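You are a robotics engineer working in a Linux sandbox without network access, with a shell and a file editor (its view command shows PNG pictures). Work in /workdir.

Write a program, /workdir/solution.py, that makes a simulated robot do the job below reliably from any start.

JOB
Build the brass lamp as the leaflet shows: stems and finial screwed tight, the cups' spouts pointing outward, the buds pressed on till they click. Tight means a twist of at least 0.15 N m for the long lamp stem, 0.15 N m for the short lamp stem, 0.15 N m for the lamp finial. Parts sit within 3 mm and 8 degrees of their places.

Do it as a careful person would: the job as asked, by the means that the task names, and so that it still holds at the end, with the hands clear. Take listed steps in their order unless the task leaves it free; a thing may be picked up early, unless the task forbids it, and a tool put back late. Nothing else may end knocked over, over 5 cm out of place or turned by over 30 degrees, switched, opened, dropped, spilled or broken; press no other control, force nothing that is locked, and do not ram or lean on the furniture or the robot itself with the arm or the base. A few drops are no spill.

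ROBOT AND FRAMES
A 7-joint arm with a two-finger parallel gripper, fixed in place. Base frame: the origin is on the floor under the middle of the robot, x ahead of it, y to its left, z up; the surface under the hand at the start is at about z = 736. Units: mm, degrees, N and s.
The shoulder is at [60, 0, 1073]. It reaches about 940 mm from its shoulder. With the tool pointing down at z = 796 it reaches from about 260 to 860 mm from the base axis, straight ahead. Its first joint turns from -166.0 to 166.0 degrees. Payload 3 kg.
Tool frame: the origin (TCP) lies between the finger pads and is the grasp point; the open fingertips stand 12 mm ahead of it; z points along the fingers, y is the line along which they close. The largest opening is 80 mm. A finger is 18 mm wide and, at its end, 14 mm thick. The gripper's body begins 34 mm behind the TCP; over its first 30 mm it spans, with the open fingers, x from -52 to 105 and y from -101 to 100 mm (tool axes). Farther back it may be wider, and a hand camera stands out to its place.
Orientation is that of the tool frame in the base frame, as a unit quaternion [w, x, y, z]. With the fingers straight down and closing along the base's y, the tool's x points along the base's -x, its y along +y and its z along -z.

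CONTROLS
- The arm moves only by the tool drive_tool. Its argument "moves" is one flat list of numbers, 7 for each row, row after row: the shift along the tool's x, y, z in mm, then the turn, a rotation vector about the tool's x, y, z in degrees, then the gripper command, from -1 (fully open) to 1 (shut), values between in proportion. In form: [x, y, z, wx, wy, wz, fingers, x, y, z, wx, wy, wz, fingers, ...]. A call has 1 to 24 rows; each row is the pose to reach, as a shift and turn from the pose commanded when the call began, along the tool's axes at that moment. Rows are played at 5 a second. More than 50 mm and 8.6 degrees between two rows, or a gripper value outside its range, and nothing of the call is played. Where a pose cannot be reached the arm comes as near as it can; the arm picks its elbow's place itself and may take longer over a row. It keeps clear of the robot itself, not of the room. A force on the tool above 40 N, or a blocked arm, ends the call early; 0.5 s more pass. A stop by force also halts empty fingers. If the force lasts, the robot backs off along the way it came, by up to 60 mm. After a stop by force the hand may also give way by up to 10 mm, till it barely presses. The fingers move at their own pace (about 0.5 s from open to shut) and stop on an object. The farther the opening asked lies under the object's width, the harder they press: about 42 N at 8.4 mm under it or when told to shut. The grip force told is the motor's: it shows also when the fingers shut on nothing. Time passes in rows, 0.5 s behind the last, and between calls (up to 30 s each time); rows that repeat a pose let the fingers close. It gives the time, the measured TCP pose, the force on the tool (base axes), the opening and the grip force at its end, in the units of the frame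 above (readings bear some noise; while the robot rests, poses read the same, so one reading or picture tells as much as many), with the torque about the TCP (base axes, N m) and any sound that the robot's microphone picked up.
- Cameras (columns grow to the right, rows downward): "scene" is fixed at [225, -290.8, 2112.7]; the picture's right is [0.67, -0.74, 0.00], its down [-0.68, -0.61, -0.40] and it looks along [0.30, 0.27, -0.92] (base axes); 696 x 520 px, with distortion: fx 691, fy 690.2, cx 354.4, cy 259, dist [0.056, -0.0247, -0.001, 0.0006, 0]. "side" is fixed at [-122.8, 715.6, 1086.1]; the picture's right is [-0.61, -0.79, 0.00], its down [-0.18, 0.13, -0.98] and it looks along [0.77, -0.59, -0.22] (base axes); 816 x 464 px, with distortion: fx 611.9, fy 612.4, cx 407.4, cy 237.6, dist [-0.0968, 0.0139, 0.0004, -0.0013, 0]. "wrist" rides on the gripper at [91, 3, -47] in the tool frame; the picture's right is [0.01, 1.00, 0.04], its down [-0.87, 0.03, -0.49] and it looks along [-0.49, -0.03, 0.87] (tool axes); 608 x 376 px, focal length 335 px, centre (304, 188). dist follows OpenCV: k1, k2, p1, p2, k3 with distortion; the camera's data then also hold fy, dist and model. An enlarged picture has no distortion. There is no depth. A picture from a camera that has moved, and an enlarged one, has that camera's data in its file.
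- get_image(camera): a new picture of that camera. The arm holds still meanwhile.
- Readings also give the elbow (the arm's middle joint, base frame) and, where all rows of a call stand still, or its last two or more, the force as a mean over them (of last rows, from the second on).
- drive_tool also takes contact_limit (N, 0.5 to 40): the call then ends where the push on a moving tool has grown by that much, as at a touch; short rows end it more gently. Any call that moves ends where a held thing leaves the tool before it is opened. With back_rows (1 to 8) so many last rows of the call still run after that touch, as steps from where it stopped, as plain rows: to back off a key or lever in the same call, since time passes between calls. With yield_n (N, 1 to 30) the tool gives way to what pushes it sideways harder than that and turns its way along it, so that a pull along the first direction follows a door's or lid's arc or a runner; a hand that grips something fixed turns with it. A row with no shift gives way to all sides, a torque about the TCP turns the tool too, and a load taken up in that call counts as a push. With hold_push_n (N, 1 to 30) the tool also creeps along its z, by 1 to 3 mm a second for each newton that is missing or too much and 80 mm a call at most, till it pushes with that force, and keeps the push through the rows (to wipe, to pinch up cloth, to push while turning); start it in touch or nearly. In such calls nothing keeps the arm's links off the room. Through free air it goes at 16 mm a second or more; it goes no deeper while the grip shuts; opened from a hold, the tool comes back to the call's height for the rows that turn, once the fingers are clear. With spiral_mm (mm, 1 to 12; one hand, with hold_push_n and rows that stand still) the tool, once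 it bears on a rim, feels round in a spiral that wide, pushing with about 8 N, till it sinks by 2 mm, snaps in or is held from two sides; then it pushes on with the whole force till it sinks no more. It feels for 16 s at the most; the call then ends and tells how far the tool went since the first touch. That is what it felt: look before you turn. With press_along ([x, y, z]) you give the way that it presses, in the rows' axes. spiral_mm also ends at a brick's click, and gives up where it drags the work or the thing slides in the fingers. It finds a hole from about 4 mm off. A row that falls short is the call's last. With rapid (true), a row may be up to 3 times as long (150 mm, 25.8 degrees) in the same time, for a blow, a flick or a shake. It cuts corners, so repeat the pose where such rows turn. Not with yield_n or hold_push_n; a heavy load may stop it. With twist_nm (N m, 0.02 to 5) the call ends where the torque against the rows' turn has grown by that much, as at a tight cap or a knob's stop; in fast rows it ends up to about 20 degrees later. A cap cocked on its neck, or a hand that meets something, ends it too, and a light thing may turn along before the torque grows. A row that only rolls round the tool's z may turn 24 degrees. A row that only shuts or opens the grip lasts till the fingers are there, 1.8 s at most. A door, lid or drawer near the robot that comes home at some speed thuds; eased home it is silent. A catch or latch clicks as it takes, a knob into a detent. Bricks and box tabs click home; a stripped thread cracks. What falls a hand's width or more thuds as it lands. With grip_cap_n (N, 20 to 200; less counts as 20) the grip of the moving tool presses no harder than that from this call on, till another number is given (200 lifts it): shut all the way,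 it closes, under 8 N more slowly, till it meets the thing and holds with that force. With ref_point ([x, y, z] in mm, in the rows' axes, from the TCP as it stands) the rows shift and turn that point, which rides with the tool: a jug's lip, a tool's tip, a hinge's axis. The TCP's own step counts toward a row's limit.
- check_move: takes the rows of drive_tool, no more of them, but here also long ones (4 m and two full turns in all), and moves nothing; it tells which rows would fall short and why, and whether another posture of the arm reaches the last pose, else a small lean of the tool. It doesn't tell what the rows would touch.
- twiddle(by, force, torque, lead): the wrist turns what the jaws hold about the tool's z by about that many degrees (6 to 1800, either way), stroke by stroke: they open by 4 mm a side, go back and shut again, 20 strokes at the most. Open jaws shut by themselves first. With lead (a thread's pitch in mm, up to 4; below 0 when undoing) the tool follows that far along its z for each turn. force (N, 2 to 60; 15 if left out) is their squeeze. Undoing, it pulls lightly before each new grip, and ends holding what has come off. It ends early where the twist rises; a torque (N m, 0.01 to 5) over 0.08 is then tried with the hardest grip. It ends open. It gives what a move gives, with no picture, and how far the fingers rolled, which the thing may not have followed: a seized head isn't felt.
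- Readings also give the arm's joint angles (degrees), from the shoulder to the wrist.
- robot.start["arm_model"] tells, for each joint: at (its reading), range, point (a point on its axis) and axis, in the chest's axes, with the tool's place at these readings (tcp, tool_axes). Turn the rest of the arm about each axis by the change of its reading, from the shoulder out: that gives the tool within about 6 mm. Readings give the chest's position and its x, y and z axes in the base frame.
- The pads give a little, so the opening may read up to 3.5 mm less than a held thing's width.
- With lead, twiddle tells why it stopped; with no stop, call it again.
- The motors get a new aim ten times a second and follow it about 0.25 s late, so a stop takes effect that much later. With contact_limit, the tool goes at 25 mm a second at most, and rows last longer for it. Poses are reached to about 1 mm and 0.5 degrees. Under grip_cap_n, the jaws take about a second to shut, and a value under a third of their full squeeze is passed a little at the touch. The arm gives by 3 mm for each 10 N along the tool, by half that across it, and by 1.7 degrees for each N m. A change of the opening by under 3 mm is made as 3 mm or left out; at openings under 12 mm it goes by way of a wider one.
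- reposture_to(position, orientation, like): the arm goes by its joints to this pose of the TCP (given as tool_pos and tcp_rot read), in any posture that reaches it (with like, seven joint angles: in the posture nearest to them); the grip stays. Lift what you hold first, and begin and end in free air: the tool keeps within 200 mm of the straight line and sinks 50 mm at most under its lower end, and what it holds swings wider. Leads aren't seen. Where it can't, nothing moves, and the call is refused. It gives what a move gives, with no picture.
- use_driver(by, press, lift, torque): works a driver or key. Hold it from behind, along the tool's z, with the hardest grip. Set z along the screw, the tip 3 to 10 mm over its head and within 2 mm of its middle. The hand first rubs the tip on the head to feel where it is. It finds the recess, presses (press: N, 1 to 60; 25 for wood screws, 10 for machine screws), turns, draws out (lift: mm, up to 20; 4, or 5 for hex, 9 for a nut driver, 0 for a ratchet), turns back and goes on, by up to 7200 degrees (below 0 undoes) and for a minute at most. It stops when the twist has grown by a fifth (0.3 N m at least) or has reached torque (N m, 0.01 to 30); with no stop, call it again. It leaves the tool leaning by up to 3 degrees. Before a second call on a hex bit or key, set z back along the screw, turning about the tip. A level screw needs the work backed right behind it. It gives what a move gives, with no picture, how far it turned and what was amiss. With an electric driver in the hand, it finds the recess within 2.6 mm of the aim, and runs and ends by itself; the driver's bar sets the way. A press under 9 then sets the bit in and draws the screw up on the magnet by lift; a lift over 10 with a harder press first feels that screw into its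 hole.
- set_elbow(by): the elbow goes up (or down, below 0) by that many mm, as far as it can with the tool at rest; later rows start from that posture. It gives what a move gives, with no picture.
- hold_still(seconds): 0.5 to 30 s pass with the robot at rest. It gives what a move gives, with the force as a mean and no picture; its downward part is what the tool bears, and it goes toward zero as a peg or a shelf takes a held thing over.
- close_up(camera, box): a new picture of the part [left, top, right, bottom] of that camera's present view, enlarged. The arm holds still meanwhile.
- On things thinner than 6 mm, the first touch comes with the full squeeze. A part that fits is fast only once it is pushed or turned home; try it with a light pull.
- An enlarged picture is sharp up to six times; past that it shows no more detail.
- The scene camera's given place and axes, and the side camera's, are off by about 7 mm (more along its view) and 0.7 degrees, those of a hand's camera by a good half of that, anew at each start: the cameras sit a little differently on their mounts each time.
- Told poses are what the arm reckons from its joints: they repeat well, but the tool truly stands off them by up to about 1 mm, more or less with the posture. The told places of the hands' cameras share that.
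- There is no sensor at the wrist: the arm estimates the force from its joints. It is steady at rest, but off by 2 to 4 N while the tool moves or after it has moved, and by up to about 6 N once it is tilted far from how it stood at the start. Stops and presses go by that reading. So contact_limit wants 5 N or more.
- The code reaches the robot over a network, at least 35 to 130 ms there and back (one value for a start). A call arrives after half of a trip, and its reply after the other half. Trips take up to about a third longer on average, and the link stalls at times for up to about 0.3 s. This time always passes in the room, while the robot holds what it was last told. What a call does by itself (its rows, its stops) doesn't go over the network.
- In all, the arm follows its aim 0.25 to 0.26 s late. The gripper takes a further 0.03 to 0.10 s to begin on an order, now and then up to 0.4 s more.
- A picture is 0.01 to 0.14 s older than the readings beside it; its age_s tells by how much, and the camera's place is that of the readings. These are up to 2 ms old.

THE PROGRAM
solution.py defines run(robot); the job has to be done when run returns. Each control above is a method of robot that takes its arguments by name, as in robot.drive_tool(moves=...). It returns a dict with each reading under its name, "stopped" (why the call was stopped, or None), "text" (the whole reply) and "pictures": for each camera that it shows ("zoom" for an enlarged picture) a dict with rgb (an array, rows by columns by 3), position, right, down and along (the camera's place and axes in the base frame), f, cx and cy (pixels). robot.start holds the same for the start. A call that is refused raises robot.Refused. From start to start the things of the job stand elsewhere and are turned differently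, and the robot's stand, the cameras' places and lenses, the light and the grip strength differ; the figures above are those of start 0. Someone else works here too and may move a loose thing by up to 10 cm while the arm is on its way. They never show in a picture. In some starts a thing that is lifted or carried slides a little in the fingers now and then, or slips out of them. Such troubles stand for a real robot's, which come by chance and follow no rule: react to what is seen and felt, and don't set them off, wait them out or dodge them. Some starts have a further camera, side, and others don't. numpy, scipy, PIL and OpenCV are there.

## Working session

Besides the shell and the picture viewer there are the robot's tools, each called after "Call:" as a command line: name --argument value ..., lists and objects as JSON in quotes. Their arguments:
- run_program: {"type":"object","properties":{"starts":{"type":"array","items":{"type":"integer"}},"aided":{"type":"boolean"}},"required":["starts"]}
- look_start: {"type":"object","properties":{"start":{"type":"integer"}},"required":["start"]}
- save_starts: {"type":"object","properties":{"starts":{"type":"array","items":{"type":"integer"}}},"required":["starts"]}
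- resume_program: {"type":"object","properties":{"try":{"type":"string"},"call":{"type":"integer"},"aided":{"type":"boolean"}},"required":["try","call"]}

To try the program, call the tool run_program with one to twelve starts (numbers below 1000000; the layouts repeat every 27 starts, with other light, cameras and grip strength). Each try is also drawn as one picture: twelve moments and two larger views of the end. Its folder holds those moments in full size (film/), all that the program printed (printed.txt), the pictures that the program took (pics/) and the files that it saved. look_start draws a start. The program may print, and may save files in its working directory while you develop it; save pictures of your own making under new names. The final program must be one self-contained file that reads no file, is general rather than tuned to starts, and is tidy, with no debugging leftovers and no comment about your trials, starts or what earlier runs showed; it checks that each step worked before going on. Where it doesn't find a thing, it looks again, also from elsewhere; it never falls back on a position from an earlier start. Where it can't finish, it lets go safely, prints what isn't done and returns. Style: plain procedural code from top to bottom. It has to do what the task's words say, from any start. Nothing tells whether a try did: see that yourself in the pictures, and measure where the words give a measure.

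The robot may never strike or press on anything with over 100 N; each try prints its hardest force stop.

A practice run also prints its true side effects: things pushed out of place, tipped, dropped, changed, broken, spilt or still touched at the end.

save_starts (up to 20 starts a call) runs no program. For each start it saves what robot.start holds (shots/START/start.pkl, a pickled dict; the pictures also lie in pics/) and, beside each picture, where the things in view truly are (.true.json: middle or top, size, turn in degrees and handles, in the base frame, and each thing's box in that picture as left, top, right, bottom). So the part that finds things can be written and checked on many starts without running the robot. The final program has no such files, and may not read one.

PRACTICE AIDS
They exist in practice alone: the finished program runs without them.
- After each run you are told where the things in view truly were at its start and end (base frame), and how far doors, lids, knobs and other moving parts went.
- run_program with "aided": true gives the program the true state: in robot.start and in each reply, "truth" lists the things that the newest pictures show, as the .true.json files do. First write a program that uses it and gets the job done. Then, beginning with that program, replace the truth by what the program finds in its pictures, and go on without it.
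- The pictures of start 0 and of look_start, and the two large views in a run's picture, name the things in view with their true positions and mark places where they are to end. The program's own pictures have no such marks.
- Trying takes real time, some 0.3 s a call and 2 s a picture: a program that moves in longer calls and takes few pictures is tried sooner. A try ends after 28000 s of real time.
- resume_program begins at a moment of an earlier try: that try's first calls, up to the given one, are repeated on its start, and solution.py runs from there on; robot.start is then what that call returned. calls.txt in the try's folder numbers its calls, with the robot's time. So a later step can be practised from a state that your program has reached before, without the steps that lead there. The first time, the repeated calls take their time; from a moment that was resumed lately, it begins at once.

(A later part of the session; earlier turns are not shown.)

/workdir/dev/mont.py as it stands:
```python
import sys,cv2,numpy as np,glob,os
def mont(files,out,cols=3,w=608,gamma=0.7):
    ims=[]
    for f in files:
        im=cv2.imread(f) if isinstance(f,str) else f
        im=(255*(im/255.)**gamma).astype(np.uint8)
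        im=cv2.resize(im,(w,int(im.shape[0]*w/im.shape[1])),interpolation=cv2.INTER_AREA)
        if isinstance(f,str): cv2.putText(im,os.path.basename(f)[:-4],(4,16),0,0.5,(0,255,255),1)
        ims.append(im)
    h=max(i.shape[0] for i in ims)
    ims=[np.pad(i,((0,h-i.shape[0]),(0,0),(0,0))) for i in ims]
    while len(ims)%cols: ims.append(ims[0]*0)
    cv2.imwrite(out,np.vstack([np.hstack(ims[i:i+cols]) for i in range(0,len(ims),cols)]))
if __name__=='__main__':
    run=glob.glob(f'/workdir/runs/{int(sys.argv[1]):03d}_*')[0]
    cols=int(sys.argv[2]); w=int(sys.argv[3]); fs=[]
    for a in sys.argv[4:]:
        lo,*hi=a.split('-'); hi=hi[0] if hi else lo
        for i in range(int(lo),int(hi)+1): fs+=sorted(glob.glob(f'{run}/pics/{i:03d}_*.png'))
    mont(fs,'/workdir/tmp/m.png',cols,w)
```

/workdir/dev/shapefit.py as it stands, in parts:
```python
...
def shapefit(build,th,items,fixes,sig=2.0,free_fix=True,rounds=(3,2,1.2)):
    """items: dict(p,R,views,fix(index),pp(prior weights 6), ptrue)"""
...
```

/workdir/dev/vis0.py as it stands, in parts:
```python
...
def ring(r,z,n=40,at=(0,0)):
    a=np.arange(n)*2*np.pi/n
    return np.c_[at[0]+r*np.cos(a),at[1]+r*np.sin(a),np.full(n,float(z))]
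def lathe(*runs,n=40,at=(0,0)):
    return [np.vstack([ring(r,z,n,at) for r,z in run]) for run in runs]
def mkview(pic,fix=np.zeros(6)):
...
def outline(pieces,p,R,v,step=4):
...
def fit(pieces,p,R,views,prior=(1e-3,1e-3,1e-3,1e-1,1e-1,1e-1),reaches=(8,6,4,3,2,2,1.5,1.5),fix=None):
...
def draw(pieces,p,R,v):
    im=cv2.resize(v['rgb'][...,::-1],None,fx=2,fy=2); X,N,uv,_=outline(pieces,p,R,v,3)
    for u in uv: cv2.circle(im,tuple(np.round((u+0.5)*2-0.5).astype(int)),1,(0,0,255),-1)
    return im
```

```bash
cd /workdir/dev && cat > t2.py <<'EOF'
import pickle,sys,time
from shapefit import *
from mont import mont
np.set_printoptions(precision=2,suppress=True,linewidth=200)
D=[pickle.load(open(f'../runs/007_start{s}/e3.pkl','rb'))[0] for s in (15,21,26)]
def foot(t):
    return lathe([(t[0],0),(t[1],t[2]),(61,t[3])],[(61,t[3]),(t[4],t[5]),(48,t[6]),(25,t[7])],[(25,t[7]),(16,31)],[(16,32),(t[8],t[9]),(8,t[10])],[(t[11],38),(t[11],t[12]-1),(t[11]-1,t[12])],n=72)
items=[]
for k,out in enumerate(D):
    o=[x for x in out if x[0]=='lamp foot']; th=o[0][1]
    P=np.array([*th['centre'][:2],th['foot_top_z'][0]])
    items.append(dict(p=P,pt=P.copy(),R=np.eye(3),views=[mkview(x[2]) for x in o],fix=k,pp=[.1,.1,3,100,100,100]))
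th=[67,67,6,7,60,12,17,25,18.5,35,39,3.7,66]
fixes=[]
for it in items:
    it['p'],R,i=fit(foot(th),it['p'],np.eye(3),it['views'],prior=[1e-3]*3+[1e4]*3,fix=np.zeros(6),reaches=(12,10,8,6,4,3,2,2)); fixes.append(i['fix']); print(it['p']-it['pt'],i)
th,fixes=shapefit(foot,th,items,np.array(fixes)); print(th); print(fixes[:,:3],np.degrees(fixes[:,3:]))
for it in items:
    print(it['p']-it['pt'])
    print(np.array([fit(foot(th),it['p'],np.eye(3),[v],prior=[1e-3]*3+[1e4]*3)[0]-it['p'] for v in it['views']]).T)
pickle.dump(fixes,open('fixes.pkl','wb'))
ims=[draw(foot(th),it['p'],it['R'],it['views'][-1]) for it in items]
for out in D:
    ims+=[x[2]['rgb'][...,::-1].copy() for x in out if x[0]=='fingers'][0::2]
mont(ims,'../tmp/m.png',3,608)
EOF
time python3 t2.py
```

```text
[ 0.71 -0.08  2.2 ] {'rms': np.float64(0.44142492314906445), 'found': 1.0, 'per': array([0.37, 0.35, 0.17, 0.3 , 0.36, 0.42, 0.21, 0.28]), 'fix': array([-3.95, -0.72, -7.44,  0.  ,  0.01, -0.  ]), 'bias': np.float64(-0.025292194694072213)}
[-0.06  0.51  1.26] {'rms': np.float64(0.3284780713245466), 'found': 1.0, 'per': array([0.27, 0.33, 0.19, 0.13, 0.29, 0.36, 0.14, 0.13]), 'fix': array([ 2.23,  0.69, -0.36, -0.  , -0.01, -0.  ]), 'bias': np.float64(0.012442399458936871)}
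[-0.83  1.12  1.05] {'rms': np.float64(0.4072231068810197), 'found': 1.0, 'per': array([0.19, 0.31, 0.44, 0.23, 0.2 , 0.37, 0.34, 0.41]), 'fix': array([ 1.55, -1.16,  1.89,  0.  ,  0.01, -0.01]), 'bias': np.float64(-0.033713596960946016)}
med 0.12820267439944302
[66.84 67.38  3.15  7.   58.96 10.91 17.   25.   18.5  35.   39.    2.46 65.15]
[[-4.04 -0.39 -6.41]
 [ 2.32  0.84  0.29]
 [ 1.54 -1.46  2.41]] [[ 0.18  0.54 -0.29]
 [ 0.05 -0.53 -0.4 ]
 [ 0.1   0.56 -0.85]]
[ 0.7  -0.15  3.32]
[[-0.1  -0.07  0.22  0.03  0.11 -0.05  0.12 -0.32]
 [-0.3   0.01  0.15 -0.12 -0.18 -0.06  0.25 -0.21]
 [-0.33  0.08 -0.24  0.42  0.36 -0.16 -0.01  0.44]]
[-0.06  0.46  2.66]
[[ 0.14 -0.01 -0.01 -0.06  0.05  0.03 -0.04 -0.02]
 [-0.12  0.01  0.07 -0.1  -0.17  0.07  0.07  0.06]
 [ 0.01  0.08 -0.05 -0.06  0.27  0.08 -0.1  -0.06]]
[-0.84  1.12  2.77]
[[ 0.14  0.07 -0.06  0.02 -0.18  0.32 -0.52  0.37]
 [-0.2   0.03  0.04  0.01  0.13  0.03  0.12 -0.63]
 [-0.06 -0.12 -0.17  0.09  0.18  0.33 -0.23  0.49]]
real	0m15.767s
user	0m12.386s
sys	0m0.428s
```

View /workdir/tmp/m.png

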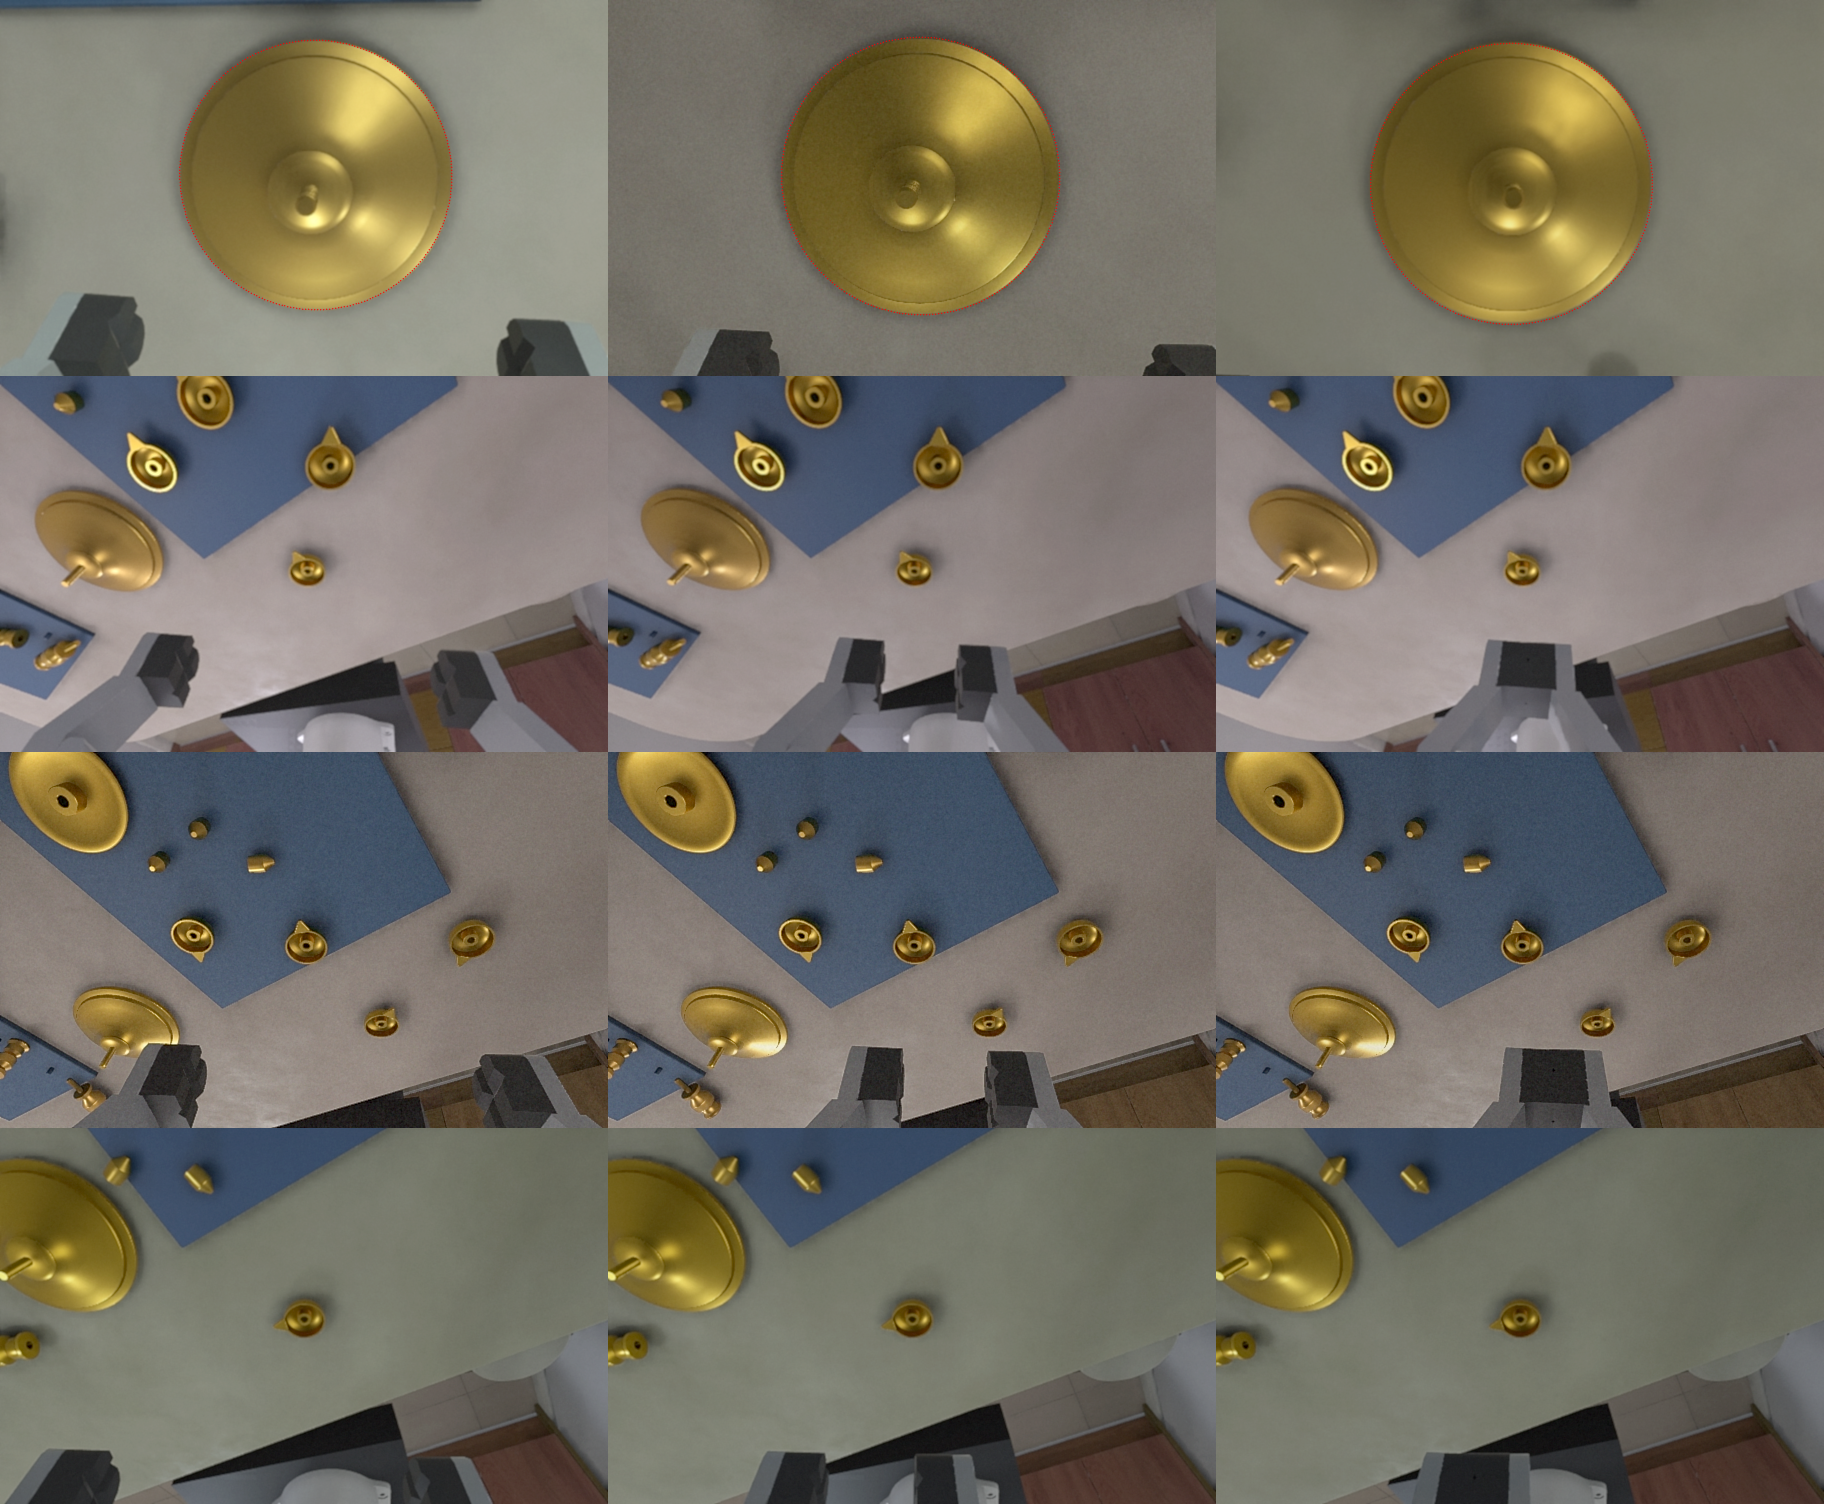

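```bash
cd /workdir/dev && cat > t3.py <<'EOF'
import pickle,sys,time
from shapefit import *
from mont import mont
np.set_printoptions(precision=2,suppress=True,linewidth=200)
D=[pickle.load(open(f'../runs/007_start{s}/e3.pkl','rb'))[0] for s in (15,21,26)]
fixes=pickle.load(open('fixes.pkl','rb'))
def long(t): return lathe([(t[0],0),(t[0],t[1]),(t[2],t[3])],[(t[2],t[3]),(t[2],t[4]),(t[5],t[6])],[(t[5],t[6]),(t[7],t[8]),(t[7],t[9]),(t[10],t[11])],[(t[10],t[11]),(t[10],t[12])],[(t[10],t[12]),(t[13],t[14]),(t[13],t[15])],[(t[16],t[15]),(t[16],t[17]-1),(t[16]-1,t[17])])
tl=[13.8,3,10.8,6,14.7,8.3,17.2,14.8,22.6,35.3,7.9,47,51,12.8,55.4,61,3.7,91]
def short(t): return lathe([(t[0],0),(t[0],t[1]),(t[2],t[3])],[(t[2],t[3]),(t[2],t[4]),(t[5],t[6])],[(t[5],t[6]),(t[7],t[8]),(t[7],t[9]),(t[10],t[11])],[(t[10],t[11]),(t[12],t[13]),(t[12],t[14])],[(t[15],t[14]),(t[15],t[16]-1),(t[15]-1,t[16])])
ts=[13.8,3,10.8,6,14.7,7.9,17.2,11.8,22.5,32,7.4,37.3,11.8,41.7,46,3.7,72]
def finial(t): return lathe([(t[0],0),(t[0],t[1]),(t[2],t[3])],[(t[2],t[3]),(t[2],t[4]),(t[5],t[6])],[(t[5],t[6]),(t[7],t[8]),(t[7],t[9]),(t[10],t[11])],[(t[10],t[11]),(t[12],t[13]),(0.8,t[14])])
tf=[13.8,3,10.8,6,14.4,7.9,16.2,13.4,22.5,30.4,4.4,39.2,6.6,43.1,55]
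def bud(t): return lathe([(t[0],0),(t[1],t[2]),(t[3],t[4])])
tb=[7,7.5,13,2,21]
def cup(t): return lathe([(t[0],0),(t[1],t[2]),(t[1],t[3])])+[np.array([[x,y*s,z] for x,y in ((17,t[4]),(t[5],t[6])) for s in (1,-1) for z in (t[7],t[8])])]
tc=[11,19,5,14,7.5,32,1,11.5,14]
def dish(t): return lathe([(11,0),(t[0],t[1])],[(11,0),(11,t[2])],n=64)
td=[44,5,15]
def bowl(t):
    a=np.radians(np.arange(-36,37,4)); r=t[0]+t[1]*np.cos(5*a)+t[2]*np.cos(10*a)+t[3]*np.cos(15*a); z=t[4]+t[5]*(r-t[0])
    return [np.vstack([np.c_[r*np.cos(a+b),r*np.sin(a+b),z],ring(11,0,10)]) for b in np.arange(5)*2*np.pi/5]+lathe([(11,0),(11,16)])
tw=[38.5,3.2,0.7,0,8,0]
def branch(t):
    one=lathe([(t[1],t[2]),(t[1],t[4])],[(t[3],t[4]),(t[3],t[5])],[(t[6],t[5]),(t[6],t[7]-1.5),(t[6]-1.3,t[7])],n=24,at=(t[0],0))
    path=[(11,t[8]),(t[9],t[8]),(t[10],t[11]),(t[12],t[13]),(t[0]-6,t[13])]
    for a,b in zip(path,path[1:]): one.append(np.vstack([ring(t[14],x,8)[:,::-1]+[0,0,z] for x,z in (a,b)]))
    return lathe([(t[15],t[17]),(t[15],t[16])])+[Rot.from_euler('z',72*k,degrees=True).apply(pc) for k in range(5) for pc in one]
tr=[72,7,0,11,8,10,3,30,5,30,40,10,52,4,2.5,12,20,1]
ims=[]
for name,build,th,H in [("long lamp stem",long,tl,91),("short lamp stem",short,ts,72),("lamp finial",finial,tf,55),("lamp bud",bud,tb,21),("spouted oil cup",cup,tc,14),("round drip dish",dish,td,15),("five-lipped oil bowl",bowl,tw,16),("five-armed lamp branch",branch,tr,30)]:
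    items=[]
    for k,out in enumerate(D):
        o=[x for x in out if x[0]==name]; t=o[0][1]; V=[mkview(x[2],fixes[k]) for x in o]
        best=None
        for yaw in (range(0,360,15) if H not in (16,30) else range(0,72,6)):
            R=Rot.from_euler('ZY',[yaw,t['tilt']],degrees=True).as_matrix(); p=np.array(t['centre'])-R[:,2]*H/2-(R[:,0]*6.5 if H==14 else R[:,0]*6.8 if H==30 else 0)
            m=outline(build(th),p,R,V[0])[3]>0; sc=(V[0]['level'][m]>0).mean()
            if best is None or sc>best[0]: best=(sc,p,R)
        p,R,i=fit(build(th),best[1],best[2],V,prior=[1e-3]*3+([.1]*3 if t['tilt'] else [1e4,1e4,.1]))
        items.append(dict(p=p,R=R,pt=np.r_[p[:2],t['foot_top_z'][0]],views=V,fix=k,t=t,pp=[.01]*6 if t['tilt'] else [.01,.01,3,100,100,.01]))
    th,_=shapefit(build,th,items,fixes,sig=0.5,free_fix=False,rounds=(2.5,1.2)); print(name,th)
    for it in items: print('   ',it['p']+it['R'][:,2]*H/2-it['t']['centre'],Rot.from_matrix(it['R']).as_euler('ZYZ',degrees=True) if it['t']['tilt'] else np.degrees(np.arctan2(it['R'][1,0],it['R'][0,0])).round(1),it['t']['yaw'],it['t']['tilt'],len(it['views']))
    it=items[0]; ims.append(draw(build(th),it['p'],it['R'],it['views'][0])[:,200:-200])
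mont(ims,'../tmp/m.png',4,470)
EOF
time python3 t3.py
```

```text
med 0.20727179583977468
long lamp stem [13.81  2.74 10.91  6.18 13.98  9.09 17.28 14.79 22.28 35.78  8.06 47.1  51.17 12.85 54.88 60.33  3.72 91.23]
    [0.83 0.   1.05] [-78.35  90.23  -2.44] -78.0 90 4
    [-0.1   0.22  0.09] [-4.3  90.03  7.83] -95.0 90 4
    [-0.64  1.01  0.3 ] [82.46 81.84  4.99] -31.0 82 4
med 0.16184476185219887
short lamp stem [13.88  2.94 10.83  5.33 14.31  7.83 16.81 11.77 22.3  32.16  7.8  36.8  11.96 41.7  45.32  3.8  72.06]
    [ 1.02 -0.19  0.68] [62.01 91.81 -5.06] 152.0 92 5
    [-0.04  0.46 -0.17] -2.1 -124.0 0 5
    [-0.5   1.38  0.48] [88.23 90.04 12.8 ] 177.0 90 5
med 0.11637761929749788
lamp finial [13.96  2.63 10.91  6.15 14.16  7.85 16.08 13.32 22.13 30.72  5.03 39.16  6.93 43.13 55.53]
    [ 0.33 -0.19  0.61] [-108.51   89.96    6.59] -19.0 90 4
    [ 0.11 -0.15  0.42] [-42.37  89.51   0.39] 47.0 90 4
    [-0.51  1.77  0.46] [ 14.8   89.7  -54.87] 104.0 90 5
med 0.1268320902115766
lamp bud [ 6.73  7.41 12.76  2.   21.18]
    [ 0.94 -0.32  0.42] 6.3 105.0 0 5
    [-0.21  0.92  0.44] [-103.13   90.46    8.41] 48.0 90 5
    [-0.39  1.95  0.19] 57.3 101.0 0 5
med 0.13883696352191827
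spouted oil cup [11.95 19.93  6.77 14.47  8.13 30.77  1.11 11.2  14.01]
    [-4.65 -0.16  0.37] 5.1 5.0 0 3
    [-5.65  1.76  0.01] -9.3 -9.0 0 5
    [-0.51 -5.35  1.28] 87.8 86.0 0 3
med 0.09727237988617807
round drip dish [44.48  5.65 15.  ]
    [ 0.75 -1.06  1.23] 33.1 105.0 0 4
    [ 0.26 -0.69  0.47] 0.4 105.0 0 4
    [0.12 1.02 0.65] 14.6 101.0 0 5
med 0.12040651062752292
five-lipped oil bowl [37.78  2.88  0.89 -0.19  8.49  0.02]
    [ 0.57 -0.29  1.62] 58.3 76.0 0 4
    [-0.31 -0.28 -0.  ] 14.8 105.0 0 4
    [0.83 2.29 0.5 ] 27.3 116.0 0 4
med 0.18385634793120642
five-armed lamp branch [72.02  6.62 -0.25 11.4   9.2  10.63  2.86 30.07  3.4  28.66 41.16  9.61 53.09  3.4   3.19 12.17 19.76  0.54]
    [-2.82 -6.02  1.1 ] 58.3 -32.0 0 4
    [-5.55  4.22  1.12] 40.4 -122.0 0 4
    [1.51 6.95 0.91] 31.5 157.0 0 5
real	0m51.564s
user	0m54.267s
sys	0m0.283s
```

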